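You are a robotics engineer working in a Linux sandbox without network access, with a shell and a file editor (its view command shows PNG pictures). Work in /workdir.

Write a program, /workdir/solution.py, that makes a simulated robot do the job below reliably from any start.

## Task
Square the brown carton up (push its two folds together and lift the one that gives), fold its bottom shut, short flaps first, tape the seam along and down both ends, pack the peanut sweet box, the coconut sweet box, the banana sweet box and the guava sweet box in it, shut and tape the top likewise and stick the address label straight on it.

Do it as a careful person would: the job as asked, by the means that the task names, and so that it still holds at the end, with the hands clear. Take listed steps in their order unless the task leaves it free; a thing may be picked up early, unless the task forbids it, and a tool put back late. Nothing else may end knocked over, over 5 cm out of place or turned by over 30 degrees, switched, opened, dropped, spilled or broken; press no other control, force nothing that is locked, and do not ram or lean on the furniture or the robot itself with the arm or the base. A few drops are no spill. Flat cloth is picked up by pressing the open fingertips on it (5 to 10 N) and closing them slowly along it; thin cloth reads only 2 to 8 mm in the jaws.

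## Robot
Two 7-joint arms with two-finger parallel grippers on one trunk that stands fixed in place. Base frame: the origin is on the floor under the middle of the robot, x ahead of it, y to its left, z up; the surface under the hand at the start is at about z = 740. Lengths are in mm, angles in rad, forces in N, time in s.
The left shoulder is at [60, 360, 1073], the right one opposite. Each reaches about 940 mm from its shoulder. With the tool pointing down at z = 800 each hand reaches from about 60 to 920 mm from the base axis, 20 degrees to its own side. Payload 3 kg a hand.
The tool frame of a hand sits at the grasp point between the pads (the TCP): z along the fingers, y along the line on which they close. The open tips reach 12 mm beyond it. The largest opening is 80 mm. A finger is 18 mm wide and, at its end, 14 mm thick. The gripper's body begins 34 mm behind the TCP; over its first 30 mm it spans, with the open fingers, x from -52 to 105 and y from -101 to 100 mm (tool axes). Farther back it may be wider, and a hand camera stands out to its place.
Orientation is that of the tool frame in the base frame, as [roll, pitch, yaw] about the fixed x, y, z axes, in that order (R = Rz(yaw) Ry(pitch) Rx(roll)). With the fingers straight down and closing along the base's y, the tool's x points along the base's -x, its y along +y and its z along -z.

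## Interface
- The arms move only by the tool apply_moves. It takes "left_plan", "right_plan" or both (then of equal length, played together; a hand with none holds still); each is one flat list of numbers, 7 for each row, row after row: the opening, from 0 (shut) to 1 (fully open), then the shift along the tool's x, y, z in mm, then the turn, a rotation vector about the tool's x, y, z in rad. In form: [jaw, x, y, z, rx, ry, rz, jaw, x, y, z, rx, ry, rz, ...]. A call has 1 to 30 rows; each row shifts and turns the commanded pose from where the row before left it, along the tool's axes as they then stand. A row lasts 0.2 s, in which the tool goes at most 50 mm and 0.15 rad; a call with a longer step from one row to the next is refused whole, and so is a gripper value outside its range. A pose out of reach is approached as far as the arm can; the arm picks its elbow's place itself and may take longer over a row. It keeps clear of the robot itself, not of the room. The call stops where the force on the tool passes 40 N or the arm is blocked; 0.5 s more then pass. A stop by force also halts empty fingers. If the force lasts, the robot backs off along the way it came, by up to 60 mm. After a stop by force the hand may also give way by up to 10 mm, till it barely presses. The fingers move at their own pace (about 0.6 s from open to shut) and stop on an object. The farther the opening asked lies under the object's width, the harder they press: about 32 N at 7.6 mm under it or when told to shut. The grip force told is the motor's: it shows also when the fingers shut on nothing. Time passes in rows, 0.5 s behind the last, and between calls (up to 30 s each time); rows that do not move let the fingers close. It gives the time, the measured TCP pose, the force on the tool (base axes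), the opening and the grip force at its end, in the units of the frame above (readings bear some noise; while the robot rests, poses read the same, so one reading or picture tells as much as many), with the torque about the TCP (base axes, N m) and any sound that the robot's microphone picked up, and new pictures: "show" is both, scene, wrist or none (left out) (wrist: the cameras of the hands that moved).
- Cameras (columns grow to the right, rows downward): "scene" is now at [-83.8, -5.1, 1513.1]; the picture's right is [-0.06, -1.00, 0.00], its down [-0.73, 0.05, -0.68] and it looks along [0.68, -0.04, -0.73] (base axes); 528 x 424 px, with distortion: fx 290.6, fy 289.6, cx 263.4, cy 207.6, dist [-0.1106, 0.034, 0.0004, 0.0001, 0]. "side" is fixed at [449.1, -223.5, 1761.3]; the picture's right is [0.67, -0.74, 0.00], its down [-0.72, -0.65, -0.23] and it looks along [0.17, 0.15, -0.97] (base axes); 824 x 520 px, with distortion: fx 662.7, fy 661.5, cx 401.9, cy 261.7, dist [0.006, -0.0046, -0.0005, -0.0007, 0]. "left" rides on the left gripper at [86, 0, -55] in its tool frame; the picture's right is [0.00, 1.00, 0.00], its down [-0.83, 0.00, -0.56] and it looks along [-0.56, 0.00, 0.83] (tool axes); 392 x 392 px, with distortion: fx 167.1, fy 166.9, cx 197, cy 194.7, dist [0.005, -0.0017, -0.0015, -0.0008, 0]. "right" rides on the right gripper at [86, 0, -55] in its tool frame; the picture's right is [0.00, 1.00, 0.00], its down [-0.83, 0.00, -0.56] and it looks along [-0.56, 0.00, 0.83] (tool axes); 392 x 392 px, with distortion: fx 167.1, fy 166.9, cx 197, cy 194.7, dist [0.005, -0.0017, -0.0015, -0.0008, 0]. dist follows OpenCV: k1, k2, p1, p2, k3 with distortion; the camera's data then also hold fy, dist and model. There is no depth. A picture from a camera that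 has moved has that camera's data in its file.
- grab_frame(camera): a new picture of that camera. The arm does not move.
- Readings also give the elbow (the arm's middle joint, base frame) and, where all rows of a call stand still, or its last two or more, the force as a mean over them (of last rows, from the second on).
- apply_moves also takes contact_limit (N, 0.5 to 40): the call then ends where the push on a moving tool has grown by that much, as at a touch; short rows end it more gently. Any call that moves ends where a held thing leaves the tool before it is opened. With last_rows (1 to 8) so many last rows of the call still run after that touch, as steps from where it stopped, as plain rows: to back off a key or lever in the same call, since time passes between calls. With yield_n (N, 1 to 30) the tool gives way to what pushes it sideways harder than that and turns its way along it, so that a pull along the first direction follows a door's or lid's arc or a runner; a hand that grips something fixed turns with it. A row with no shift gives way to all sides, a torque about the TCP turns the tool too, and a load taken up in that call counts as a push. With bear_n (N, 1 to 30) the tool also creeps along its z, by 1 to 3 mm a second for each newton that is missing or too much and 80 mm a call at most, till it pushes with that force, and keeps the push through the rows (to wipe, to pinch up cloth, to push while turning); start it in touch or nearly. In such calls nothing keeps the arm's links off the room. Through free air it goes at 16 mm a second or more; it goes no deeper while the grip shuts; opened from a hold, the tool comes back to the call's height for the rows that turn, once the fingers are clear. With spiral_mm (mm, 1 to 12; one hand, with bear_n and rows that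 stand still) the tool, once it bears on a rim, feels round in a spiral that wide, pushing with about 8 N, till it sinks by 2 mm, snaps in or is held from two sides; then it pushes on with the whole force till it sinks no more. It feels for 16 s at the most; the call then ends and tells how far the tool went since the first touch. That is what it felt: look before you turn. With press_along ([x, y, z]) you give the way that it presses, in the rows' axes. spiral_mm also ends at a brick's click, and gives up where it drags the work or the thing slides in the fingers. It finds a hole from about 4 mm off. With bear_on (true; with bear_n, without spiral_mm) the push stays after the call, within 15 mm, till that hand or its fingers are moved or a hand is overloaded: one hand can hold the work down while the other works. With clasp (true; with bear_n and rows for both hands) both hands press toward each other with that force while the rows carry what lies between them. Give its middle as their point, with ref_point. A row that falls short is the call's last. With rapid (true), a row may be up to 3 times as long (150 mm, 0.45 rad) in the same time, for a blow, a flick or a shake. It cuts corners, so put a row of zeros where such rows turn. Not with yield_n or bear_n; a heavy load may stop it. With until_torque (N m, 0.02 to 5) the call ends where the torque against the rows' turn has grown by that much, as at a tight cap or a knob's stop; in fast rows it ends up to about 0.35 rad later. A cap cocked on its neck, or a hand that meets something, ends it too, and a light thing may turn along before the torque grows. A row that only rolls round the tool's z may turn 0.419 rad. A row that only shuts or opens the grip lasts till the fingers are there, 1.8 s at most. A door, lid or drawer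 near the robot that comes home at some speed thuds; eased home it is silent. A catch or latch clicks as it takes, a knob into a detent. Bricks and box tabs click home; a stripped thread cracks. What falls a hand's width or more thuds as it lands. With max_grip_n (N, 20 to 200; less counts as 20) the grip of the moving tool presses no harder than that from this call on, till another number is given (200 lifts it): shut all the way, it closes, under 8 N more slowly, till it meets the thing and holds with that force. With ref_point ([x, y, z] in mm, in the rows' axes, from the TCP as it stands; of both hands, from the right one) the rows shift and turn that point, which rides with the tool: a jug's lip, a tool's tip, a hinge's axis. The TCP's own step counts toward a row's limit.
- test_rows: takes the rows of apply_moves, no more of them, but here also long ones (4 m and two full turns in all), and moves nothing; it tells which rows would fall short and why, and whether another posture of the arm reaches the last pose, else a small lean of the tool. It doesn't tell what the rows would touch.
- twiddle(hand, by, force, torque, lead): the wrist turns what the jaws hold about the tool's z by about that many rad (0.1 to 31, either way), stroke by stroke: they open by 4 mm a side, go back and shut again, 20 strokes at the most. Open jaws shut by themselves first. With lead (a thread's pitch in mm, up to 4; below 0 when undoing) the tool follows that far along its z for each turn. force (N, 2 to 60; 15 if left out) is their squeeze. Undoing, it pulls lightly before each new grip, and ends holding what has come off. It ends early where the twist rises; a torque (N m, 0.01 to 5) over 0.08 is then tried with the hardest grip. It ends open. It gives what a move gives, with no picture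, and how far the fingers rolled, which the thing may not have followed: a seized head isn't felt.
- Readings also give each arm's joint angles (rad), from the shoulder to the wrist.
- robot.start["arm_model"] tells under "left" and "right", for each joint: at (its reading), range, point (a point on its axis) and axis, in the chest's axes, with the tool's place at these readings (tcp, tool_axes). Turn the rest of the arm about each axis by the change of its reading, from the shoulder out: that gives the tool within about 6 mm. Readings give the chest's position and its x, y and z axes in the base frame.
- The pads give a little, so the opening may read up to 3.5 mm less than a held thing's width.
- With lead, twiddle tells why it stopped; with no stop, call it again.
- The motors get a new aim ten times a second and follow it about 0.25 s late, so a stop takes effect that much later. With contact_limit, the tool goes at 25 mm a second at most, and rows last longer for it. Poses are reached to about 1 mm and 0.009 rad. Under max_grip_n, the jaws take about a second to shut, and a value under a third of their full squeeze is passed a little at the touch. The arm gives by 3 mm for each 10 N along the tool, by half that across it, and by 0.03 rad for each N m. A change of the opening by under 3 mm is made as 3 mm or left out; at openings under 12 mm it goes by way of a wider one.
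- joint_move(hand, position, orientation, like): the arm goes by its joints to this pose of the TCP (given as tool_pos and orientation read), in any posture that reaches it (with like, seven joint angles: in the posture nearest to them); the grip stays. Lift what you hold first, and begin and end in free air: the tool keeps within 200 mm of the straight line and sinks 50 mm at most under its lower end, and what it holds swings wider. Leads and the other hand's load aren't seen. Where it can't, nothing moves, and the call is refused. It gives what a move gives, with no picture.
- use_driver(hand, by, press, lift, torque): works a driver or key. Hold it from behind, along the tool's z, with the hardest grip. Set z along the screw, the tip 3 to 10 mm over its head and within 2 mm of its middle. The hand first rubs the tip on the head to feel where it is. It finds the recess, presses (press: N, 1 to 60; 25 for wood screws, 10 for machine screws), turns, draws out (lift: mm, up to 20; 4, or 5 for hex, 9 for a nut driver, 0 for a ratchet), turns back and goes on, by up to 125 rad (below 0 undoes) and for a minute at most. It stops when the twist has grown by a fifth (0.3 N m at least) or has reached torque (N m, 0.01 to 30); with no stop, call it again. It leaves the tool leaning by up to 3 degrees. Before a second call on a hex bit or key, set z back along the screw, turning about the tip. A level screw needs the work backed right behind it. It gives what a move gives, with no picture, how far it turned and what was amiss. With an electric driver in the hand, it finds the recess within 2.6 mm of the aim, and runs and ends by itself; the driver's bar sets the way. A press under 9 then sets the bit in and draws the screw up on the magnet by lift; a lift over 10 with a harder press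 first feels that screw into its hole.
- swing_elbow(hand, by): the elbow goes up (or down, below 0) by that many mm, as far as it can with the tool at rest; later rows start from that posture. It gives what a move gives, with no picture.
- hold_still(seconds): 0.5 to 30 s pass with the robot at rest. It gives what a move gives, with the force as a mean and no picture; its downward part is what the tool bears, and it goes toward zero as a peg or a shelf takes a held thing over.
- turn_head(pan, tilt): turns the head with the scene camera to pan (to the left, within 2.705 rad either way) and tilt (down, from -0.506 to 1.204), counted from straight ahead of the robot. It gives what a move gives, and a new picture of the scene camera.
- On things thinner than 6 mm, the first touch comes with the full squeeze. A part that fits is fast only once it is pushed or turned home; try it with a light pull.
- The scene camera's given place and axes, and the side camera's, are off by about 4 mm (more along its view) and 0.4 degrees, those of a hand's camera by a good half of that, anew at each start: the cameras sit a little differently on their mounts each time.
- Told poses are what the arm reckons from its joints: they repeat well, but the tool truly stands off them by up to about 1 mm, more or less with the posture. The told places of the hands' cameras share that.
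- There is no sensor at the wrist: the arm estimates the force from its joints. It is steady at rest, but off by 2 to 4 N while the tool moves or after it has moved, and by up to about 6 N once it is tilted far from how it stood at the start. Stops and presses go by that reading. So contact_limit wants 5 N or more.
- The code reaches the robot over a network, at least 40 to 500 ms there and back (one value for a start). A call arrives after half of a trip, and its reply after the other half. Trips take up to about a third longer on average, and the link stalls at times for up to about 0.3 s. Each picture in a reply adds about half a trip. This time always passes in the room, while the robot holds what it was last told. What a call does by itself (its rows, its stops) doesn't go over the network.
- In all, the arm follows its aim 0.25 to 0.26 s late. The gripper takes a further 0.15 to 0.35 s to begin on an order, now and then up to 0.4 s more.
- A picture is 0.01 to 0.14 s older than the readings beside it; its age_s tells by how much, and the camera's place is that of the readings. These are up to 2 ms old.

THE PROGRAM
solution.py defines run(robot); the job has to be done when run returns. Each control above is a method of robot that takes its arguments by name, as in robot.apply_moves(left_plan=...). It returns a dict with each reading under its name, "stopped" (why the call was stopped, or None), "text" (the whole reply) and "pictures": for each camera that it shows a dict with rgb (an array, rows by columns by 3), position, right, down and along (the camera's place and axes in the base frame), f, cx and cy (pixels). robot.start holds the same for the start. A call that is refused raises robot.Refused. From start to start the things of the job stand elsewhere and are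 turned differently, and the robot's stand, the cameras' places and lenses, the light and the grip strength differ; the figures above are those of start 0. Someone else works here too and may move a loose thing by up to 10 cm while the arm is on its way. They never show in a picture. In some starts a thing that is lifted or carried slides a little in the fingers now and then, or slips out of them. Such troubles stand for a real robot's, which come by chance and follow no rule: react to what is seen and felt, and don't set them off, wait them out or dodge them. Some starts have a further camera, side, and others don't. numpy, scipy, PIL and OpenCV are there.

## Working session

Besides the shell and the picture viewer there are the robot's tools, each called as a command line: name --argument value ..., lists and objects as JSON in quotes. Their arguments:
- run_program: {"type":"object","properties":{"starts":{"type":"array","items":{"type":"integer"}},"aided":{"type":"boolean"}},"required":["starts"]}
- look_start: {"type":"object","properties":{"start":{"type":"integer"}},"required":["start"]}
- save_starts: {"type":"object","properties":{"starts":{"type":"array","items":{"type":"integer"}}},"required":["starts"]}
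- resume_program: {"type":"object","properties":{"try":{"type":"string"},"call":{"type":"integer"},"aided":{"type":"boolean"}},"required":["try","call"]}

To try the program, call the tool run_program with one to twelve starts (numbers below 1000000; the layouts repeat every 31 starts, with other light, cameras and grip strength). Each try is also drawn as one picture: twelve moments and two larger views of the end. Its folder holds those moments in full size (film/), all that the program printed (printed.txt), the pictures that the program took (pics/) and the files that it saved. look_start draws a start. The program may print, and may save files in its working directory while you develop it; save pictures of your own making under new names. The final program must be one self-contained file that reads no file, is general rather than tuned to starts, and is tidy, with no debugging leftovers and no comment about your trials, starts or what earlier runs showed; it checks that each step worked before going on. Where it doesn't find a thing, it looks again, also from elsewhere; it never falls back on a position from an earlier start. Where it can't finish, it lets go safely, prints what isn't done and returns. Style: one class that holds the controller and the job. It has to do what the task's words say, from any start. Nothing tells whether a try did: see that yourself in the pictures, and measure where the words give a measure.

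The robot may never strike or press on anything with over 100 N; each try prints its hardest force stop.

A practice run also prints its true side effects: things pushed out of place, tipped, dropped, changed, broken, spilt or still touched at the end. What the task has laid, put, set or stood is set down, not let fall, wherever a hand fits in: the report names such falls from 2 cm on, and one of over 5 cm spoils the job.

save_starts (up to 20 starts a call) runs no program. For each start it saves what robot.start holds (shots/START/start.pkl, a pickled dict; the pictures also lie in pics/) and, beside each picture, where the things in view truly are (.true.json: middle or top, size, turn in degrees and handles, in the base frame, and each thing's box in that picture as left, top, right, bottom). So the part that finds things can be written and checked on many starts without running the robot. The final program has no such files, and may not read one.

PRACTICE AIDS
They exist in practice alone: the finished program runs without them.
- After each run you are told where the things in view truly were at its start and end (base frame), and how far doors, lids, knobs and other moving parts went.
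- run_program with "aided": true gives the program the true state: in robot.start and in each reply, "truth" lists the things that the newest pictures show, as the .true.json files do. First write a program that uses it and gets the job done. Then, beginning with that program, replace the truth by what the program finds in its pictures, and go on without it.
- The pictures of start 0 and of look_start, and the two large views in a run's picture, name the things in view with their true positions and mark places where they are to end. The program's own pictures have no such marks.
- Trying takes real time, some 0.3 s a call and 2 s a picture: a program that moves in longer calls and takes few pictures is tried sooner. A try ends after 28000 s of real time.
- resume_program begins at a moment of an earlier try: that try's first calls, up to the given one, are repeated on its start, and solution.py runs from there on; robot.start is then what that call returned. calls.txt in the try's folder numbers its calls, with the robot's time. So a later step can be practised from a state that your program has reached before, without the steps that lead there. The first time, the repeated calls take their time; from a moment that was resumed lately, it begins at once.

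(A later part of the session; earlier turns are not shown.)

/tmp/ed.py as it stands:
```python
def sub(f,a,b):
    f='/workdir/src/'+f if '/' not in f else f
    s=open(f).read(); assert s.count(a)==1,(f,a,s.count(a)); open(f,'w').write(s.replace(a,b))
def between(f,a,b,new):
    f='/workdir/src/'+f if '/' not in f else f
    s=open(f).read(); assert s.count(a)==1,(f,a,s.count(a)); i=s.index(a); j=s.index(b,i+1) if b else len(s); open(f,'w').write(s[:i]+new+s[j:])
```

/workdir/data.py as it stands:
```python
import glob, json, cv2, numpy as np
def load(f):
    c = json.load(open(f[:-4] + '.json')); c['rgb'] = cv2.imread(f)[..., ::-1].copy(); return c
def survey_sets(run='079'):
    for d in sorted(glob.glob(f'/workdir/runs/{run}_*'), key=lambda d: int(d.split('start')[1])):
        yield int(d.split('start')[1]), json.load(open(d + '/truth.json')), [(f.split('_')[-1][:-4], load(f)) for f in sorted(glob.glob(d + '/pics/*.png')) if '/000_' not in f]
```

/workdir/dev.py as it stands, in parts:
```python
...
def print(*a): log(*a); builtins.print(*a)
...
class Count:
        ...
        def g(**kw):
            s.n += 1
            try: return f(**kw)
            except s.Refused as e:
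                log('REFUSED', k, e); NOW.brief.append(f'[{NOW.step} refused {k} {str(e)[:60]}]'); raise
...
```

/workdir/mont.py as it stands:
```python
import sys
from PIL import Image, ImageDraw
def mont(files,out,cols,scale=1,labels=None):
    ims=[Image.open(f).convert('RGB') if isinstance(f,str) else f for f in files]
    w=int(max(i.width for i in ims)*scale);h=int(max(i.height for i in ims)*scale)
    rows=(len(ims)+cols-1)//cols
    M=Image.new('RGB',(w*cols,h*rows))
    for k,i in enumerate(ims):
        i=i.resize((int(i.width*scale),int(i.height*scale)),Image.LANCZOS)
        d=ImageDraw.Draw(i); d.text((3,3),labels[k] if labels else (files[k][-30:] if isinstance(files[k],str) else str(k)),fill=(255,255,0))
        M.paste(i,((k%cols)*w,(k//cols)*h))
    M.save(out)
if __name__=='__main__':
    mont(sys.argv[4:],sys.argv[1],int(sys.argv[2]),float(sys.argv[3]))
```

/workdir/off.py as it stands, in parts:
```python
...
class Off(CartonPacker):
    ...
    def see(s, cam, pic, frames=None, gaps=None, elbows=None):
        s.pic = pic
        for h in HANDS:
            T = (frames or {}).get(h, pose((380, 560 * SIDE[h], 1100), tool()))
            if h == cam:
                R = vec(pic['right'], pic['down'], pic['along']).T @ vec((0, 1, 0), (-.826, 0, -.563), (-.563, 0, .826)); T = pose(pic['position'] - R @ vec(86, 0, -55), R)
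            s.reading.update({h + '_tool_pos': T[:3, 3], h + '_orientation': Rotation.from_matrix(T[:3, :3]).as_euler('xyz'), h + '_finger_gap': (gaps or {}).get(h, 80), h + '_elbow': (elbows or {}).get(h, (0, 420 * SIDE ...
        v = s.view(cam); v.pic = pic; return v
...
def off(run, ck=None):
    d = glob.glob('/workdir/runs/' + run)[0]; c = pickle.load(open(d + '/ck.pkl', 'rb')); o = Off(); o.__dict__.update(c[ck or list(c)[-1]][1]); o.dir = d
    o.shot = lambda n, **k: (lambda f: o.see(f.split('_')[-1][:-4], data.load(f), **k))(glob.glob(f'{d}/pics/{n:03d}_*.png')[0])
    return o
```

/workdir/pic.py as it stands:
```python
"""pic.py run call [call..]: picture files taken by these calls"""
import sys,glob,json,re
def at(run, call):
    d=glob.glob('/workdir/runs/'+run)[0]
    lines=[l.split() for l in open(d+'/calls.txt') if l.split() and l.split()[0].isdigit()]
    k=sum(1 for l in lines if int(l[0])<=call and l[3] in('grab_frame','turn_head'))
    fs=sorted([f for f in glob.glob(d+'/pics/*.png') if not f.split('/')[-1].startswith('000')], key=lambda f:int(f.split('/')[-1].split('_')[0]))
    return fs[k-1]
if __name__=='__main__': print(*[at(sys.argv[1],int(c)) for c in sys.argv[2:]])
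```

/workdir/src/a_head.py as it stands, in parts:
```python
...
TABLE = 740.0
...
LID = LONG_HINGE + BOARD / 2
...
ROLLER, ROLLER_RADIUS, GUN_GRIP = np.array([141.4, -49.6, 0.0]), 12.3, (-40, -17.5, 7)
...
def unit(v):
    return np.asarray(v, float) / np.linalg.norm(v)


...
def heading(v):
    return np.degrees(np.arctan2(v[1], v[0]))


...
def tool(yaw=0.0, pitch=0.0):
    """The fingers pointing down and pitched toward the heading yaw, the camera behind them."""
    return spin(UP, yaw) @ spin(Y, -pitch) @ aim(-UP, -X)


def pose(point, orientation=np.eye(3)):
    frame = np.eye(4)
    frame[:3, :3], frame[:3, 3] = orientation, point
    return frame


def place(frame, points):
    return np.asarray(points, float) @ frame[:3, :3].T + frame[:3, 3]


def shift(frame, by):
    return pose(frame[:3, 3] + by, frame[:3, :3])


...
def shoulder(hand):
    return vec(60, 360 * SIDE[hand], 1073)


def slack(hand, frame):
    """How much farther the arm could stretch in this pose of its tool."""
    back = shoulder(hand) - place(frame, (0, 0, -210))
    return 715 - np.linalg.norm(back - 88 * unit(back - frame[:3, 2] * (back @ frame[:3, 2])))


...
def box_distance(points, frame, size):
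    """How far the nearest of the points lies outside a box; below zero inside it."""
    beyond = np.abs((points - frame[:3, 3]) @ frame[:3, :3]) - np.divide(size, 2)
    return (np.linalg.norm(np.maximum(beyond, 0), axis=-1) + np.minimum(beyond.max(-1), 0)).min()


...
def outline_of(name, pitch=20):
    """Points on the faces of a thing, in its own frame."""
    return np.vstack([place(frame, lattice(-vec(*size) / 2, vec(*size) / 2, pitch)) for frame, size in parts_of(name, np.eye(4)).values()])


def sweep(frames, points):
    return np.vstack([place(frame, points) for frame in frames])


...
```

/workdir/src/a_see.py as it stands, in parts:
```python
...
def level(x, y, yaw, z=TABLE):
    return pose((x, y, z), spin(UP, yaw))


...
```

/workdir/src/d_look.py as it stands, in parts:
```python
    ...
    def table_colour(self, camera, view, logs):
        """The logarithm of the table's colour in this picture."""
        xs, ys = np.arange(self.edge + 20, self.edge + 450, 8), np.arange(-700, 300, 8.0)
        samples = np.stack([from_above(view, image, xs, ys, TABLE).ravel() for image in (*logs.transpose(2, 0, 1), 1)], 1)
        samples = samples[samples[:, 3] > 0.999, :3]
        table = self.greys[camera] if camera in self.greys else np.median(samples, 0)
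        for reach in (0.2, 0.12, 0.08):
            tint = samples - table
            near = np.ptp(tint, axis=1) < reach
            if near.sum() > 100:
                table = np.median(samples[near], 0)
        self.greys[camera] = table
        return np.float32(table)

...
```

View /workdir/v/m.png

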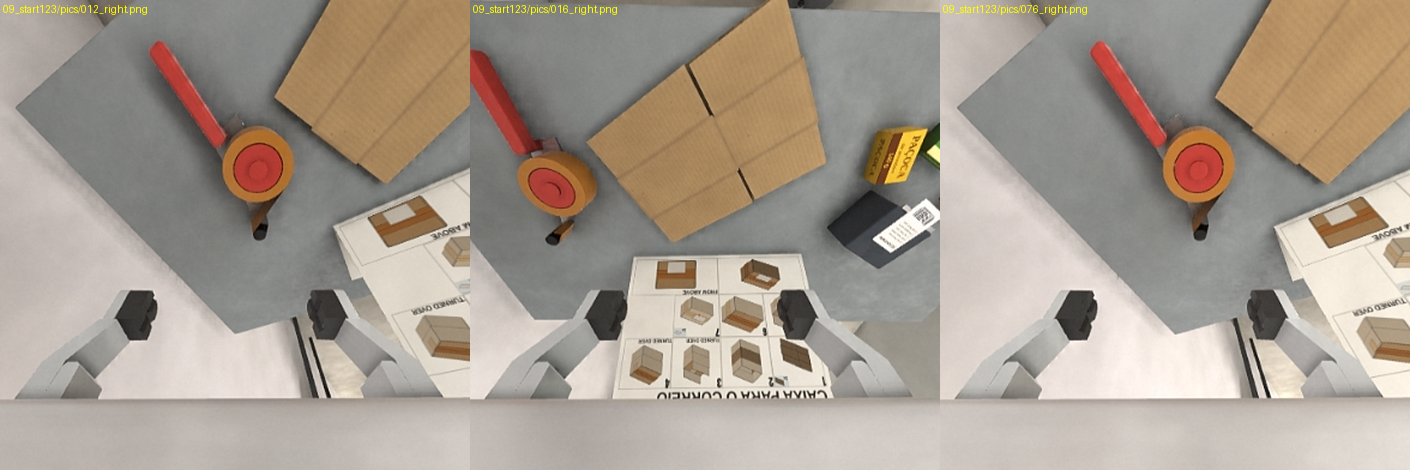

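```bash
cd /workdir; python3 - <<'E'
exec(open('/tmp/ed.py').read())
sub('d_look.py',"""        table = self.greys[camera] if camera in self.greys else np.median(samples, 0)
""","""        coolest = samples[np.argsort(samples[:, 0] - samples[:, 2])[:len(samples) * 2 // 5]]
        table = self.greys[camera] if camera in self.greys else np.median(coolest, 0)
""")
E
python3 - <<'E'
exec(open('/workdir/off.py').read())
import os
np.set_printoptions(precision=2)
for d in sorted(glob.glob('runs/109_*')+glob.glob('runs/104_*')+glob.glob('runs/101_*')):
    o=off(d[5:]); old=dict(o.greys); o.greys={}; out=[]
    for cam in ('right','left'):
        fs=[f for f in sorted(glob.glob(d+f'/pics/*_{cam}.png')) if '/000' not in f]
        if not fs: continue
        o.see(cam,data.load(fs[0])); g=o.greys[cam]
        out.append(f"{cam} {g-g[1]} was {old.get(cam,np.zeros(3))-old.get(cam,np.zeros(3))[1]}")
    print(d[5:],*out)
E
```

```text
101_start101 right [-0.    0.   -0.04] was [-0.01  0.   -0.04] left [ 0.02  0.   -0.03] was [ 0.02  0.   -0.03]
101_start103 right [ 0.03  0.   -0.01] was [ 0.02  0.   -0.01] left [-0.04  0.    0.04] was [-0.04  0.    0.04]
101_start104 right [-0.04  0.    0.04] was [-0.04  0.    0.03]
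101_start105 right [-0.03  0.   -0.01] was [-0.03  0.   -0.01] left [-0.01  0.   -0.01] was [-0.    0.   -0.01]
101_start106 right [ 0.02  0.   -0.01] was [ 0.02  0.   -0.  ] left [ 0.06  0.   -0.02] was [ 0.06  0.   -0.02]
101_start107 right [-0.05  0.    0.02] was [-0.05  0.    0.02] left [-0.  0. -0.] was [-0.01  0.   -0.01]
101_start108 right [-0.02  0.    0.04] was [-0.03  0.    0.03] left [-0.08  0.    0.07] was [-0.08  0.    0.07]
101_start109 right [ 0.02  0.   -0.01] was [ 0.02  0.   -0.01] left [-0.04  0.   -0.03] was [-0.04  0.   -0.03]
101_start94 right [-0.  0. -0.] was [-0.  0. -0.] left [-0.03  0.    0.02] was [-0.03  0.    0.02]
101_start95 right [-0.03  0.   -0.03] was [-0.03  0.   -0.03] left [-0.02  0.   -0.05] was [-0.01  0.   -0.05]
101_start98 right [-0.04  0.    0.06] was [-0.04  0.    0.06] left [-0.08  0.    0.07] was [-0.08  0.    0.07]
101_start99 right [-0.04  0.    0.04] was [-0.05  0.    0.04] left [-0.02  0.    0.03] was [-0.01  0.    0.02]
104_start110 right [-0.05  0.    0.06] was [-0.05  0.    0.06] left [-0.07  0.    0.06] was [-0.07  0.    0.07]
104_start111 right [-0.02  0.    0.02] was [-0.02  0.    0.02] left [-0.03  0.    0.05] was [-0.03  0.    0.05]
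104_start112 right [-0.07  0.    0.04] was [-0.06  0.    0.03] left [ 0.15  0.   -0.07] was [-0.03  0.    0.05]
104_start113 right [-0.08  0.    0.06] was [-0.08  0.    0.05] left [-0.06  0.    0.06] was [-0.06  0.    0.06]
104_start114 right [-0.05  0.    0.09] was [-0.06  0.    0.09] left [-0.02  0.    0.09] was [-0.02  0.    0.09]
104_start115 right [-0.04  0.    0.05] was [-0.04  0.    0.05] left [-0.03  0.    0.06] was [-0.06  0.    0.13]
104_start116 right [-0.01  0.    0.03] was [-0.01  0.    0.03] left [-0.04  0.    0.04] was [-0.03  0.    0.04]
104_start117 right [0.02 0.   0.02] was [0.02 0.   0.02] left [-0.09  0.    0.1 ] was [-0.09  0.    0.09]
104_start118 right [-0.04  0.    0.05] was [-0.05  0.    0.04] left [-0.05  0.    0.03] was [-0.03  0.    0.02]
104_start119 right [0.02 0.   0.01] was [0.02 0.   0.01] left [ 0.05  0.   -0.03] was [ 0.06  0.   -0.04]
104_start120 right [0. 0. 0.] was [-0.01  0.   -0.  ] left [ 0.02  0.   -0.01] was [ 0.02  0.   -0.01]
104_start121 right [-0.01  0.    0.  ] was [-0.02  0.    0.  ] left [ 0.01  0.   -0.02] was [ 0.01  0.   -0.02]
109_start112 right [-0.07  0.    0.04] was [-0.07  0.    0.04] left [ 0.15  0.   -0.07] was [ 0.15  0.   -0.07]
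109_start115 right [-0.04  0.    0.05] was [-0.04  0.    0.05] left [-0.03  0.    0.06] was [-0.02  0.    0.06]
109_start122 right [-0.07  0.    0.03] was [-0.08  0.    0.03] left [-0.07  0.    0.05] was [-0.07  0.    0.05]
109_start123 right [-0.01  0.   -0.02] was [ 0.22  0.   -0.36]
109_start124 right [-0.02  0.    0.  ] was [-0.02  0.    0.  ] left [ 0.    0.   -0.01] was [ 0.01  0.   -0.02]
109_start127 right [0.03 0.   0.  ] was [0.04 0.   0.  ] left [0.02 0.   0.01] was [0.02 0.   0.01]
109_start128 right [0.02 0.   0.07] was [0.01 0.   0.08] left [-0.08  0.    0.1 ] was [-0.08  0.    0.1 ]
109_start131 right [-0.08  0.    0.09] was [-0.08  0.    0.09] left [-0.09  0.    0.11] was [-0.09  0.    0.11]
109_start132 right [-0.07  0.    0.07] was [-0.07  0.    0.06] left [-0.02  0.    0.01] was [-0.02  0.    0.02]
109_start133 right [-0.01  0.   -0.01] was [-0.02  0.   -0.01] left [-0.    0.   -0.02] was [-0.    0.   -0.02]
109_start148 right [-0.05  0.    0.04] was [-0.05  0.    0.04] left [-0.07  0.    0.06] was [-0.07  0.    0.06]
109_start150 right [-0.03  0.    0.05] was [-0.04  0.    0.05] left [-0.04  0.    0.04] was [-0.03  0.    0.04]
```

```bash
cd /workdir; grep -n -A60 "STEP tape" runs/109_start124/out.txt | cut -c1-170 | head -70; grep -n "TROUBLE" runs/109_start124/out.txt
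```

```text
72:STEP tape call 269 t 390
73-  #272 see gun True 0.94 [ 804.1 -604.1] 6.1 err [ 2.1 -1.1] 0.1
74-  #275 see gun True 0.93 [ 804.2 -603.8] 6.1 err [ 2.2 -0.8] 0.1
75-  #280 confirm:782<drag:907 gun [-2.9  1.   0.2] 1.00
76-  MOVED red tape gun [ 803. -603.  769.]@409.8 -> [ 765. -671.  769.]@413.1 yaw 6.0 tilt 0
77-  #297 see gun True 0.93 [ 764.4 -673.5] 6.2 err [ 1.4 -1.5] 0.2
78-  #302 confirm:782<drag:907 gun [-2.   2.   0.1] 1.00
79-  MOVED red tape gun [ 764. -673.  769.]@436.4 -> [ 725. -702.  769.]@438.9 yaw 6.0 tilt 0
80-  #323 see gun True 0.95 [ 725.  -702.4] 5.9 err [ 1.  -1.4] -0.1
81-  #328 confirm:782<drag:907 gun [-1.6  1.9  0.5] 0.99
82-  MOVED red tape gun [ 724. -701.  769.]@460.0 -> [ 702. -728.  769.]@462.1 yaw 6.0 tilt 0
83-  #345 see gun True 0.96 [ 702.9 -728.5] 6.2 err [ 1.9 -0.5] 0.2
84-  #350 confirm:782<drag:907 gun [-1.3  2.1  0.2] 0.99
85-  MOVED red tape gun [ 701. -728.  769.]@481.8 -> [ 675. -747.  769.]@483.9 yaw 6.0 tilt 0
86-  #365 see gun True 0.94 [ 675.4 -748.4] 6.1 err [ 2.4 -1.4] 0.1
87-  #370 confirm:782<drag:907 gun [-2.5  1.9  0.2] 1.00
88-  MOVED red tape gun [ 673. -747.  769.]@504.8 -> [ 646. -769.  769.]@506.9 yaw 6.0 tilt 0
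89-  #387 see gun True 0.94 [ 646.8 -770.1] 5.9 err [ 0.8 -1.1] -0.1
90-  #392 confirm:782<drag:907 gun [-1.4  2.5  0.4] 1.00
91-  MOVED red tape gun [ 646. -769.  769.]@526.7 -> [ 615. -784.  769.]@528.8 yaw 6.0 tilt 0
92-  #405 see gun True 0.95 [ 615.8 -784.8] 6.2 err [ 1.8 -0.8] 0.2
93-  #410 confirm:782<drag:907 gun [-2.   2.4  0. ] 0.99
94-  MOVED red tape gun [ 615. -784.  769.]@549.5 -> [ 585. -798.  769.]@551.6 yaw 6.0 tilt 0
95-TROUBLE 422 bring_gun:1256<fetch_gun:1267 the tape gun does not slide
96-    left [ 494.    -4.7 1141. ] [0.654, -0.199, 0.002, 2.279, 0.55, 0.614, -0.951]
97-    right [ 617.4 -784.8  884.3] [-0.279, 0.733, -0.457, 1.562, 0.374, 0.934, -0.253]
98-  #445 fit_carton:813<fit_carton:1771 card [ 561.3 -197.1   -1.3   53.9   54.7   92.2   93.9] 0.90
99-      err [ 2.3 -1.1  0.8] 0.7 th=90 kB=52 kt=1 fB=51 ft=1 lB=87 rB=87
100-  #448 see gun True 0.93 [ 583.8 -800. ] 6.2 err [ 1.8 -1. ] 0.2
101-  #453 confirm:782<drag:907 gun [-1.8  2.5  0.2] 0.99
102-  MOVED red tape gun [ 582. -799.  769.]@598.4 -> [ 535. -800.  769.]@600.9 yaw 6.0 tilt 0
103-  #468 see gun True 0.93 [ 533.7 -800.3] 6.2 err [ 1.7 -1.3] 0.2
104-  #473 confirm:782<drag:907 gun [-1.7  1.9  0.4] 0.99
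105-  MOVED red tape gun [ 532. -800.  769.]@623.1 -> [ 489. -780.  769.]@625.6 yaw 6.0 tilt 0
106-  #488 see gun True 0.92 [ 488.8 -780.2] 6.3 err [ 0.8 -0.2] 0.3
107-TROUBLE 488 pull_clear:936<slide_gun:1209 there is no room to take the gun
108-    left [ 491.3   -3.3 1140.8] [0.646, -0.206, 0.01, 2.288, 0.546, 0.613, -0.944]
109-    right [ 498.8 -790.8 1046.5] [-0.363, 0.241, -0.447, 1.848, 0.117, 1.075, -0.08]
110-  #513 fit_carton:813<fit_carton:1771 card [ 560.7 -196.1   -1.2   54.    54.4   90.5   89.4] 0.90
111-      err [ 1.8 -0.1  0.7] 0.9 th=90 kB=52 kt=1 fB=51 ft=1 lB=87 rB=87 rt=0
112-  #516 see gun True 0.91 [ 489.4 -780.4] 6.1 err [ 1.4 -0.4] 0.1
113-TROUBLE 516 pull_clear:936<slide_gun:1209 there is no room to take the gun
114-    left [ 491.1   -2.8 1140.8] [0.639, -0.208, 0.017, 2.29, 0.552, 0.614, -0.946]
115-    right [ 498.7 -791.4 1046.5] [-0.182, 0.271, -0.649, 1.843, 0.183, 1.084, -0.119]
116-  #539 fit_carton:813<fit_carton:1771 card [ 561.  -196.8   -1.4   53.9   54.8   93.2   92. ] 0.90
117-      err [ 2.  -0.8  0.8] 0.7 th=90 kB=52 kt=1 fB=51 ft=1 lB=87 rB=87
118-  #542 see gun True 0.92 [ 488.9 -780.6] 6.2 err [ 0.9 -0.6] 0.2
119-TROUBLE 542 pull_clear:936<slide_gun:1209 there is no room to take the gun
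120-    left [ 490.5   -1.7 1140.7] [0.635, -0.211, 0.019, 2.293, 0.553, 0.616, -0.953]
121-    right [ 499.9 -791.  1046.4] [-0.436, 0.241, -0.365, 1.836, 0.091, 1.084, -0.058]
122-  #564 fit_carton:813<fit_carton:1771 card [ 561.1 -197.1   -1.6   53.9   54.8   94.7   92.7] 0.90
123-      err [ 2.1 -1.1  0.8] 0.5 th=90 kB=52 kt=1 fB=51 ft=1 lB=87 rB=87
124-  #567 see gun True 0.92 [ 489.4 -780.3] 6.5 err [ 1.4 -0.3] 0.5
125-TROUBLE 567 pull_clear:936<slide_gun:1209 there is no room to take the gun
126-    left [ 490.6   -2.5 1140.1] [0.63, -0.209, 0.026, 2.292, 0.552, 0.613, -0.949]
127-    right [ 499.3 -792.1 1046.8] [-0.271, 0.262, -0.552, 1.833, 0.155, 1.094, -0.103]
128-[tape #422 bring_gun:1256 the tape gun does not slide] [tape #488 pull_clear:936 there is no room to take the gun] [tape #516 pull_clear:936 there is no room to take 
95:TROUBLE 422 bring_gun:1256<fetch_gun:1267 the tape gun does not slide
107:TROUBLE 488 pull_clear:936<slide_gun:1209 there is no room to take the gun
113:TROUBLE 516 pull_clear:936<slide_gun:1209 there is no room to take the gun
119:TROUBLE 542 pull_clear:936<slide_gun:1209 there is no room to take the gun
125:TROUBLE 567 pull_clear:936<slide_gun:1209 there is no room to take the gun
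```

```bash
cd /workdir; cat sim.py; cat simall.sh; cat m4.py; sed -n 1,60p kin.py
```

```text
"""kinematic dry runs of src/*.py with truth for perception: exec(open('sim.py').read())"""
import glob, pickle, sys, time, builtins, re
SRC = ''.join(open(f).read() for f in sorted(glob.glob('/workdir/src/*.py')))
SRC = re.sub(r"raise Trouble\(f?'the (folds are not|carton does not open|flap is not|flaps are not|handle of|carton is not between|label is not between|\{name\} sweet box is not between|tape does not).*", 'pass', SRC)
exec(SRC)
np.set_printoptions(suppress=True, precision=1, linewidth=200)
from mock import Mock
import kin
LAY = pickle.load(open('/workdir/layouts.pkl', 'rb'))
say = builtins.print
def print(*a): pass
class Sim(CartonPacker):
    def __init__(s, lay=None, verbose=False):
        super().__init__(Mock(verbose=verbose)); s.true = {}; s.lay = lay
        if lay:
            s.true = {n: level(*lay[n], TABLE + SWEETS[n][2] / 2) for n in SWEETS}
            s.true.update(flat=level(*lay['flat']), gun=level(*lay['gun'], GUN_HEIGHT), label=level(*lay['label'], TABLE + 75))
    def calibrate(s, *a, **k): pass
    confirm = gun_has_slid = calibrate
    def press(s, hand, force, reach, spare=()): s.nudge(hand, -8 * UP, spare=spare); return s.target[hand][2, 3]
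    def lies_inside(s, name, end, base): s.look_at('left', vec(*(s.centre + end * 45 * s.along)[:2], base), 300); return True
    def find_stuck_label(s): s.look_at('left', s.centre + LID * UP, 260); return level(*s.centre[:2] + (-3, 38), 0, s.centre[2] + LID)
    def view(s, cam): return SimpleNamespace(matrix=np.zeros((3, 4)), seen=np.zeros((9, 9), np.uint8))
    def find_surroundings(s, view):
        s.edge, s.left_edge = s.lay['edge'], max(s.lay['left'], max(s.lay[n][1] for n in SWEETS) + 50)
        s.back = s.lay['poster'] - 96 - 5
        s.things['poster'] = (pose((s.back - 20, -220, TABLE), spin(Y, 24)) @ pose((40, 0, 150)), (80, 800, 310))
    def recognise(s, name, views, *a): s.note_place(name, s.true[name]); return True
    def fit_carton(s, hands, *guesses):
        s.carton_views(hands); k = int(len(guesses) > 1 and np.allclose(s.along, X)); return k, guesses[k][1], np.array(guesses[k][2])
    def drag_carton(s, name, way, *a): super().drag_carton(name, way, *a); s.true['flat'] = way[-1]
    def note_place(s, name, frame):
        super().note_place(name, frame); s.true[name] = frame
    def tried(s, step):
        n = len(s.robot.bad)
        try: step()
        except Trouble as e:
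            import traceback; return f'FAIL: {e} ' + '<'.join(f'{f.name}:{f.lineno}' for f in traceback.extract_tb(e.__traceback__)[-2:-1])
        bad = s.robot.bad[n:]
        return ' '.join(sorted({f'{h[0]}:{f}:{w:.2f}' for h, f, w in bad if w == max(b[2] for b in bad if b[:2] == (h, f)) and w > .02}))
#!/bin/bash
(python3 m4.py $1 $(seq 0 2 30) > /tmp/a.txt 2>&1 &  python3 m4.py $1 $(seq 1 2 29) > /tmp/b.txt 2>&1; wait); grep -hv "^ *IK" /tmp/a.txt /tmp/b.txt | sort -n | sed -E "s/'//g; s/ ?[lr]:look_at:[0-9.]+//g; s/[a-z_]+>(, |\])//g" | cut -c1-220
import os; os.chdir('/workdir'); import sys; sys.path.insert(0,'.')
exec(open('sim.py').read())
for n in map(int,sys.argv[2:]) if len(sys.argv)>2 else range(31):
    s=Sim(LAY[n]); out=[]; t=time.time(); moved=[]
    sa=s.set_aside; s.set_aside=lambda a:(moved.append(a[:2]),sa(a))
    fs=s.free_sweet; s.free_sweet=lambda a:(moved.append('~'+a[:2]),fs(a))
    sg=s.slide_gun; s.slide_gun=lambda a:(moved.append('gun'),sg(a))
    for words, st in s.steps()[:int(sys.argv[1])]:
        r=s.tried(st); name=getattr(st,'__name__','pack')
        if name=='stand_up' and not r.startswith('FAIL'):
            s.robot=type(s.robot)(verbose=False); s.take(s.robot.start); s.target={h:s.measured(h) for h in HANDS}; s.carton_views(HANDS); continue
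        if name=='survey': info=f"{s.flat_spot[:2,3]} {vec(*s.spot)} room {s.room(s.reserved):.0f}"
        if r: out.append(name[:10]+'> '+r)
        if r.startswith('FAIL'): break
    say(n,info,moved,out,'%.0fs'%(time.time()-t))
exec(open('/workdir/lib.py').read())
O=pickle.load(open('/workdir/shots/22/start.pkl','rb')); ARM={h:Arm(O['arm_model'][h],O) for h in H}
def bfk(a,Q):
    N=len(Q); R=np.tile(np.eye(3),(N,1,1)); t=np.zeros((N,3)); P=np.zeros((N,7,3)); A=np.zeros((N,7,3))
    for i in range(7):
        P[:,i]=R@a.P[i]+t; A[:,i]=R@a.A[i]; d=(Q[:,i]-a.q0[i])[:,None,None]
        R=R@(np.eye(3)+np.sin(d)*a.K[i]+(1-np.cos(d))*a.K2[i]); t=P[:,i]-R@a.P[i]
    return R@a.T[:3,:3],R@a.T[:3,3]+t,P,A
def bik(a,T,Q,it=30,gain=.1):
    mid=(a.lo+a.hi)/2; half=(a.hi-a.lo)/2
    for k in range(it):
        R,t,P,A=bfk(a,Q)
        e=np.c_[(T[:3,3]-t)/300,Rot.from_matrix(T[:3,:3]@R.transpose(0,2,1)).as_rotvec()]; n=np.linalg.norm(e,axis=1)
        if k==it-1: break
        J=np.concatenate([np.cross(A,t[:,None]-P)/300,A],2).transpose(0,2,1)
        Ji=J.transpose(0,2,1)@np.linalg.inv(J@J.transpose(0,2,1)+1e-3*np.eye(6))
        g=-gain*((Q-mid)/half)**7*(k<it-3)
        Q=np.clip(Q+(Ji@(e*np.minimum(1,.4/np.maximum(n,1e-9))[:,None])[...,None])[...,0]+((np.eye(7)-Ji@J)@g[...,None])[...,0],a.lo,a.hi)
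    return Q,n,P
def families(h,way,i0,N=300,top=4):
    a=ARM[h]; rng=np.random.default_rng(0)
    Q,n,P=bik(a,way[i0],rng.uniform(a.lo,a.hi,(N,7)),50,.01); Q=Q[n<1e-3]
    if not len(Q): return []
    res={i0:Q}; sc=np.full(len(Q),9.); low=np.full(len(Q),9999.)
    for rg in(range(i0+1,len(way)),range(i0-1,-1,-1)):
        q=Q; prev=way[i0]
        for i in rg:
            for T in dense([prev,way[i]],40,.15):
                q,n,P=bik(a,T,q,6,.25)
                m=np.minimum(q-a.lo,a.hi-q).min(1)-n*20; low=np.minimum(low,np.minimum(P[:,3,2]-80,P[:,5,2]-80))
                body=np.min([np.hypot(*(P[:,3]*u+P[:,5]*(1-u))[:,:2].T) for u in(0,.5,1)],0)
                sc=np.minimum(sc,np.minimum(m,np.minimum((low-770)/100,(body-230)/100)))
            res[i]=q; prev=way[i]
    out=[]
    for k in np.argsort(-sc):
        if all(np.abs(res[i0][k]-o[2][i0])[[4,6]].max()>1.2 for o in out): out.append((sc[k],low[k],{i:res[i][k] for i in res}))
        if len(out)==top: break
    return out
```

```bash
cd /workdir; python3 - <<'E'
exec(open('/workdir/off.py').read())
o=off('109_start124','tape')
print(o.places['gun'][:3,3], o.back, o.edge, o.centre)
o.things['carton'] = (level(*o.centre[:2], heading(o.along)), (225, 165, 2 * (o.centre[2] + LID + 60 - TABLE)))
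gun=o.places['gun']; o.in_gun = pose(GUN_GRIP, tool(0, np.interp(o.centre[0], [535, 565], [-20, -10])))
missing = 25 - slack('right', gun @ o.in_gun); print(missing)
goal=shift(gun, (1.2 * missing + 12) * unit((shoulder('right') - gun[:3, 3]) * (1, 1, 0))); print(goal[:3,3])
for x in (-40,-110):
  for yaw,pitch in ((0,0),(0,15),(180,0)):
    grip=pose((x,*GUN_GRIP[1:]),tool(yaw,pitch))
    pts=lambda frames: sweep(frames, np.vstack([outline_of('gun', 40), place(grip, o.hand_points[::4])]))
    print(x,yaw,pitch,'slack',slack('right',gun@grip).round(), {n:round(box_distance(pts([gun]),*b)) for n,b in o.things.items() if n in('poster','carton')})
E
grep -n "^27[0-9]\|^28[0-9]" runs/109_start124/calls.txt | cut -c1-200
```

```text
[ 807.927 -605.409  769.   ] 912.0 452.0 [ 561.542 -198.033  867.   ]
22.378934081847774
[ 771.008 -593.295  769.   ]
-40 0 0 slack 39.0 {'poster': -33, 'carton': 252}
-40 0 15 slack 80.0 {'poster': -33, 'carton': 250}
-40 180 0 slack 39.0 {'poster': -33, 'carton': 252}
-110 0 0 slack 100.0 {'poster': -33, 'carton': 250}
-110 0 15 slack 140.0 {'poster': -33, 'carton': 250}
-110 180 0 slack 100.0 {'poster': -33, 'carton': 250}
270:270 391.1 s test_rows
271:271 394.6 s apply_moves
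272:272 394.8 s grab_frame
273:273 395.4 s test_rows
274:274 396.7 s apply_moves
275:275 396.9 s grab_frame
276:276 398.3 s test_rows
277:277 400.4 s apply_moves
278:278 400.6 s test_rows
279:279 403.4 s apply_moves
280:280 403.6 s grab_frame
281:281 404.0 s test_rows
282:282 405.0 s apply_moves
283:283 405.2 s test_rows
284:284 406.3 s apply_moves
285:285 406.5 s test_rows
286:286 407.6 s apply_moves
287:287 407.8 s test_rows
288:288 408.7 s apply_moves
289:289 408.9 s test_rows
```

```bash
cd /workdir; grep -n -A32 "STEP tape" runs/109_start131/out.txt | cut -c1-190 | head -90; python3 pic.py 109_start131 $(grep "see gun True" runs/109_start131/out.txt | tail -1 | sed 's/ *#\([0-9]*\).*/\1/')
```

```text
66:STEP tape call 231 t 328
67-  #234 see gun True 0.93 [ 724.1 -564.6] 13.3 err [ 1.1 -0.6] 0.3
68-  #249 confirm:782<grip_gun:1178 gun [-2.8  0.3  0.1] 0.96
69-  #252 confirm:782<grip_gun:1180 gun [1.  2.1 0.5] 0.98
70-  #271 gun_has_slid:1310<take_gun:1295 handle [-2.7  1.1 -0.3] 0.99
71-  #272 gun up in_gun [-40.7 -17.5   7. ] centre [-0.3 -0.   1.3] handle [-94.3 -18.2   0.6] droop -0.4 31.1
72-  tape True rrrrrrrrrrrrrrs
73-  #304 gun after in_gun [-40.7 -17.5   7. ] centre [-1.3 -0.2  1.6] handle [-94.5 -16.9   0.9] droop -0.5 30.4
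74-  #305 gun_has_slid:1310<tape:1377 handle [-1.3  0.2  0.5] 0.99
75-  #310 gun_has_slid:1310<put_gun_down:1317 handle [-2.   0.6  0.4] 0.99
76-  MOVED red tape gun [ 682. -503.  825.]@441.5 -> [ 724. -566.  770.]@444.4 yaw 13.0 tilt 0
77-  #329 fit_carton:813<fit_carton:1771 card [ 565.8 -197.3    0.5  139.1  156.7  106.2  106.9] 0.89
78-      err [-0.5 -0.5  0.8] 0.7 th=90 kB=90 kt=1 fB=90 ft=1 lB=90 rB=90
79-STEP return_gun call 329 t 455
80-  #332 see gun True 0.93 [ 725.1 -566.4] 13.2 err [ 1.1 -0.4] 0.2
81-STEP turn_over call 336 t 465
82-  MOVED brown carton [ 566. -118.  804.]@491.9 -> [ 565. -118.  792.]@494.3 yaw 0.0 tilt 90
83-  #368 fit_carton:813<fit_carton:1771 card [ 565.3 -197.8    0.1    4.9    8.9    7.9    6.9] 0.92
84-      err [ 0.3 -3.3  0.5] 0.4 th=90 kB=90 kt=1 fB=90 ft=2 lt=0 rt=0
85-STEP spread_flaps2 call 368 t 506
86-  #383 fit_carton:813<fit_carton:1771 card [ 564.  -199.7    0.9  -41.6  -41.     5.1    5.8] 0.91
87-      err [ 0.3 -1.5  0.5] 0.7 th=90 kB=90 kt=-42 fB=90 ft=-41 lB=90 lt=0 rt=0
88-STEP peanut call 383 t 529
89-  #386 see coconut True 0.89 [478.6 274.9] 117.4 err [-0.4 -2.1] 0.4
90-  #386 see banana True 0.93 [601.5  59.2] 102.4 err [ 0.5 -1.8] 0.4
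91-  #386 see guava True 0.95 [693.  52.] 74.7 err [-2. -1.] 0.7
92-  #386 see peanut True 0.85 [468.4  72.7] -0.9 err [-0.6 -2.3] -0.9
93-  #389 confirm:782<take_sweet:1472 peanut [-1.4  0.8  0.9] 0.88
94-  #392 confirm:782<take_sweet:1474 peanut [-1.2  2.1  1.8] 0.90
95-  #402 fit_carton:813<fit_carton:1771 card [ 565.5 -195.3    0.6  -55.3   35.5    9.     6. ] 0.96
96-      err [1.7 2.9 0.4] 0.4 th=90 kt=-42 fB=90 ft=-41 lB=90 lt=0 rB=90 rt=0
97-  MOVED peanut sweet box [ 605. -194.  803.]@559.1 -> [ 606. -198.  783.]@561.5 yaw -180.0 tilt 34
98-  MOVED peanut sweet box [ 606. -198.  783.]@561.5 -> [ 625. -198.  766.]@564.5 yaw 180.0 tilt 0
--
138:STEP tape2 call 574 t 804
139-  #577 see gun True 0.93 [ 725.1 -566.8] 13.1 err [ 1.1 -0.8] 0.1
140-  #591 confirm:782<grip_gun:1178 gun [-1.9  0.5  0.2] 0.97
141-  #594 confirm:782<grip_gun:1180 gun [1.8 1.9 0.5] 0.98
142-  #613 gun_has_slid:1310<take_gun:1295 handle [-1.9  1.1 -0.2] 0.99
143-  #614 gun up in_gun [-41.2 -17.5   7. ] centre [-0.6 -0.3  1.1] handle [-93.5 -17.7  -0.1] droop -0.7 31.8
144-  tape True rrrrrrrrrrrrrrs
145-  #646 gun after in_gun [-41.2 -17.5   7. ] centre [ 0.3 -0.3  0.2] handle [-93.7 -17.1  -0.4] droop -0.4 31.2
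146-  #647 gun_has_slid:1310<tape:1377 handle [-0.9  0.   0.4] 0.99
147-  #652 gun_has_slid:1310<put_gun_down:1317 handle [-1.8  0.4  0.4] 0.99
148-TROUBLE 656 put_gun_down:1321<tape:1381 stopped in row 7 (right hand): the held thing left the tool
149-    left [ 430.3  339.5 1060.3] [0.023, -0.539, 0.031, 2.628, 0.016, 1.052, 0.04]
150-    right [ 588.3 -420.7 1078.6] [-0.754, 0.489, 0.257, 1.892, 1.234, 2.007, 0.695]
151-  #678 fit_carton:813<fit_carton:1771 card [ 560.3 -193.5    0.7   91.6   90.8   91.6   90. ] 0.90
152-      err [-1.3 -1.7  0.5] 0.3 th=90 kB=90 kt=90 fB=90 ft=90 lB=90 lt=90 rt=90
153-STEP return_gun2 call 678 t 929
154-  MOVED red tape gun [ 453. -195. 1064.]@909.5 -> [ 895. -308.  769.]@933.7 yaw 137.0 tilt 0
155-  #681 fit_on_edge:711<recognise:700 gun [ 854.5 -341.   110.2] 0.33
156-  #681 fit_on_edge:711<recognise:700 gun [ 888.4 -324.6  157.2] 0.75
157-  #681 see gun False 0.75 [ 725.1 -566.8] 13.1 err [-169.9 -258.8] -33.9
158-  #685 fit_on_edge:711<recognise:700 gun [ 873.1 -276.6  190.9] 0.80
159-  #685 fit_on_edge:711<recognise:700 gun [ 888.8 -261.3  192.1] 0.68
160-  #685 see gun True 0.68 [ 888.8 -261.3] -167.9 err [-6.2 46.7] -34.9
161-  #688 see gun True 0.87 [ 894.7 -305. ] 136.5 err [-0.3  3. ] -0.5
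162-TROUBLE 688 pull_clear:936<slide_gun:1209 there is no room to take the gun
163-    left [ 379.6  560.  1101.5] [-0.236, -0.579, -0.284, 2.532, -0.173, 1.175, -0.41]
164-    right [ 827.1 -268.2 1059.8] [0.035, 0.585, 0.113, 1.346, -0.08, 0.937, 0.042]
165-  #710 fit_carton:813<fit_carton:1771 card [ 560.8 -192.3    0.6   93.1   92.1   86.6   90.6] 0.90
166-      err [-0.7 -0.5  0.5] 0.2 th=90 kB=90 kt=90 fB=90 ft=90 lB=90 lt=90 rt=90
167-  #713 see gun True 0.90 [ 894.6 -305.5] 136.9 err [-0.4  2.5] -0.1
168-TROUBLE 713 pull_clear:936<slide_gun:1209 there is no room to take the gun
169-    left [ 488.9    0.9 1140.4] [0.606, -0.218, 0.044, 2.297, 0.555, 0.625, -0.955]
170-    right [ 832.6 -309.  1038.8] [0.325, 0.632, -0.351, 1.36, 0.251, 0.913, -0.126]
/workdir/runs/109_start131/pics/843_right.png
```

```bash
cd /workdir; python3 mont.py v/m.png 2 1.6 runs/109_start131/pics/843_right.png $(python3 pic.py 109_start131 685); grep -E "^(64[0-9]|65[0-9]) " runs/109_start131/moves.txt | cut -c1-200; ls runs/109_start131 | head; grep -h "left the tool" runs/*/out.txt | grep right | cut -c1-120
```

```text
641 t=893 run_tape:1367<run_tape:1791 r[ 291 -203  908] F[-6.4 -0.7 -2.9] g22.1 rip
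643 t=894 run_tape:1368<run_tape:1791 r[ 276 -203  908] F[-0.4 -0.7 -4.9] g22.1 
645 t=898 run_tape:1369<run_tape:1791 l[557  12 960] F[-0.9  0.7 -2.1] g79.9 r[ 419 -202 1094] F[-0.7  0.9 -5.6] g22.1 snap
650 t=902 park:559<tape:1380 l[ 429  339 1060] F[ 1.1 -1.8 -1.9] g79.9 
654 t=910 put_gun_down:1320<tape:1381 r[ 419 -202 1094] F[-1.1 -0.3 -3.7] g22.1 
656 t=912 put_gun_down:1321<tape:1381 r[ 588 -420 1078] F[-0.3  0.  -0.3] g0.0 thud
658 t=913 retreat:573<tape:1383 l[ 429  340 1060] F[-0.8 -0.1 -1.4] g79.9 
calls.txt
ck.pkl
film
film.png
log.txt
moves.txt
out.txt
pics
printed.txt
solution.py
TROUBLE tape 281 stopped in row 4 (right hand): the held thing left the tool; the commanded pose is now the measured one
TROUBLE 479 put_gun_down:1155<tape:1214 stopped in row 11 (right hand): the held thing left the tool
[square_up #76 free_sweet:1312 stopped in row 1 (left hand): the force on the tool passed its limit at 40 ] [tape #383 t
TROUBLE 435 take_gun:1160<take_gun:1660 stopped in row 7 (right hand): the held thing left the tool
[tape #435 take_gun:1160 stopped in row 7 (right hand): the held thing left the tool] [tape #505 grip_gun:1098 stopped i
TROUBLE 447 <lambda>:548<retreat:551 stopped in row 3 (right hand): the held thing left the tool
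[ #447  stopped in row 3 (right hand): the held thing left the tool] [tape #507 search:716 not found: gun] [tape #578 se
[square_up #52 set_down:1405 stopped in row 12 (left hand): the held thing left the tool] [tape #338 bear:505 stopped in
TROUBLE 355 take_gun:1213<take_gun:1683 stopped in row 6 (right hand): the held thing left the tool
[square_up #74 bear:505 stopped in row 1 (left hand): the force on the tool passed its limit at 40 ] [square_up #78 bear
TROUBLE 291 put_gun_down:1252<retreat:556 stopped in row 7 (right hand): the held thing left the tool
TROUBLE 348 run_tape:1277<run_tape:1720 stopped in row 5 (right hand): the held thing left the tool
[tape #276 take_gun:1226 the tape gun has slid in the fingers] [tape #291 put_gun_down:1252 stopped in row 7 (right hand
TROUBLE 331 run_tape:1277<run_tape:1720 stopped in row 6 (right hand): the held thing left the tool
[square_up #114 take_sweet:1409 stopped in row 7 (left hand): the held thing left the tool] [tape #331 run_tape:1277 sto
TROUBLE 365 take_gun:1222<take_gun:1717 stopped in row 7 (right hand): the held thing left the tool
TROUBLE 468 put_gun_down:1252<tape:1311 stopped in row 28 (right hand): the held thing left the tool
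[tape #365 take_gun:1222 stopped in row 7 (right hand): the held thing left the tool] [tape #468 put_gun_down:1252 stopp
TROUBLE 287 run_tape:1277<run_tape:1720 stopped in row 4 (right hand): the held thing left the tool
[tape #287 run_tape:1277 stopped in row 4 (right hand): the held thing left the tool] [tape #360 search:724 not found: g
TROUBLE 713 take_gun:1222<take_gun:1717 stopped in row 28 (right hand): the held thing left the tool
TROUBLE 381 put_gun_down:1321<tape:1381 stopped in row 13 (right hand): the held thing left the tool
[square_up #66 confirm:784 the peanut has been moved] [tape #381 put_gun_down:1321 stopped in row 13 (right hand): the h
TROUBLE 418 take_gun:1292<take_gun:1788 stopped in row 5 (right hand): the held thing left the tool
[tape #341 tape:1388 the tape does not come off the gun] [tape #418 take_gun:1292 stopped in row 5 (right hand): the hel
TROUBLE 656 put_gun_down:1321<tape:1381 stopped in row 7 (right hand): the held thing left the tool
[tape2 #656 put_gun_down:1321 stopped in row 7 (right hand): the held thing left the tool] [return_gun2 #688 pull_clear:
```

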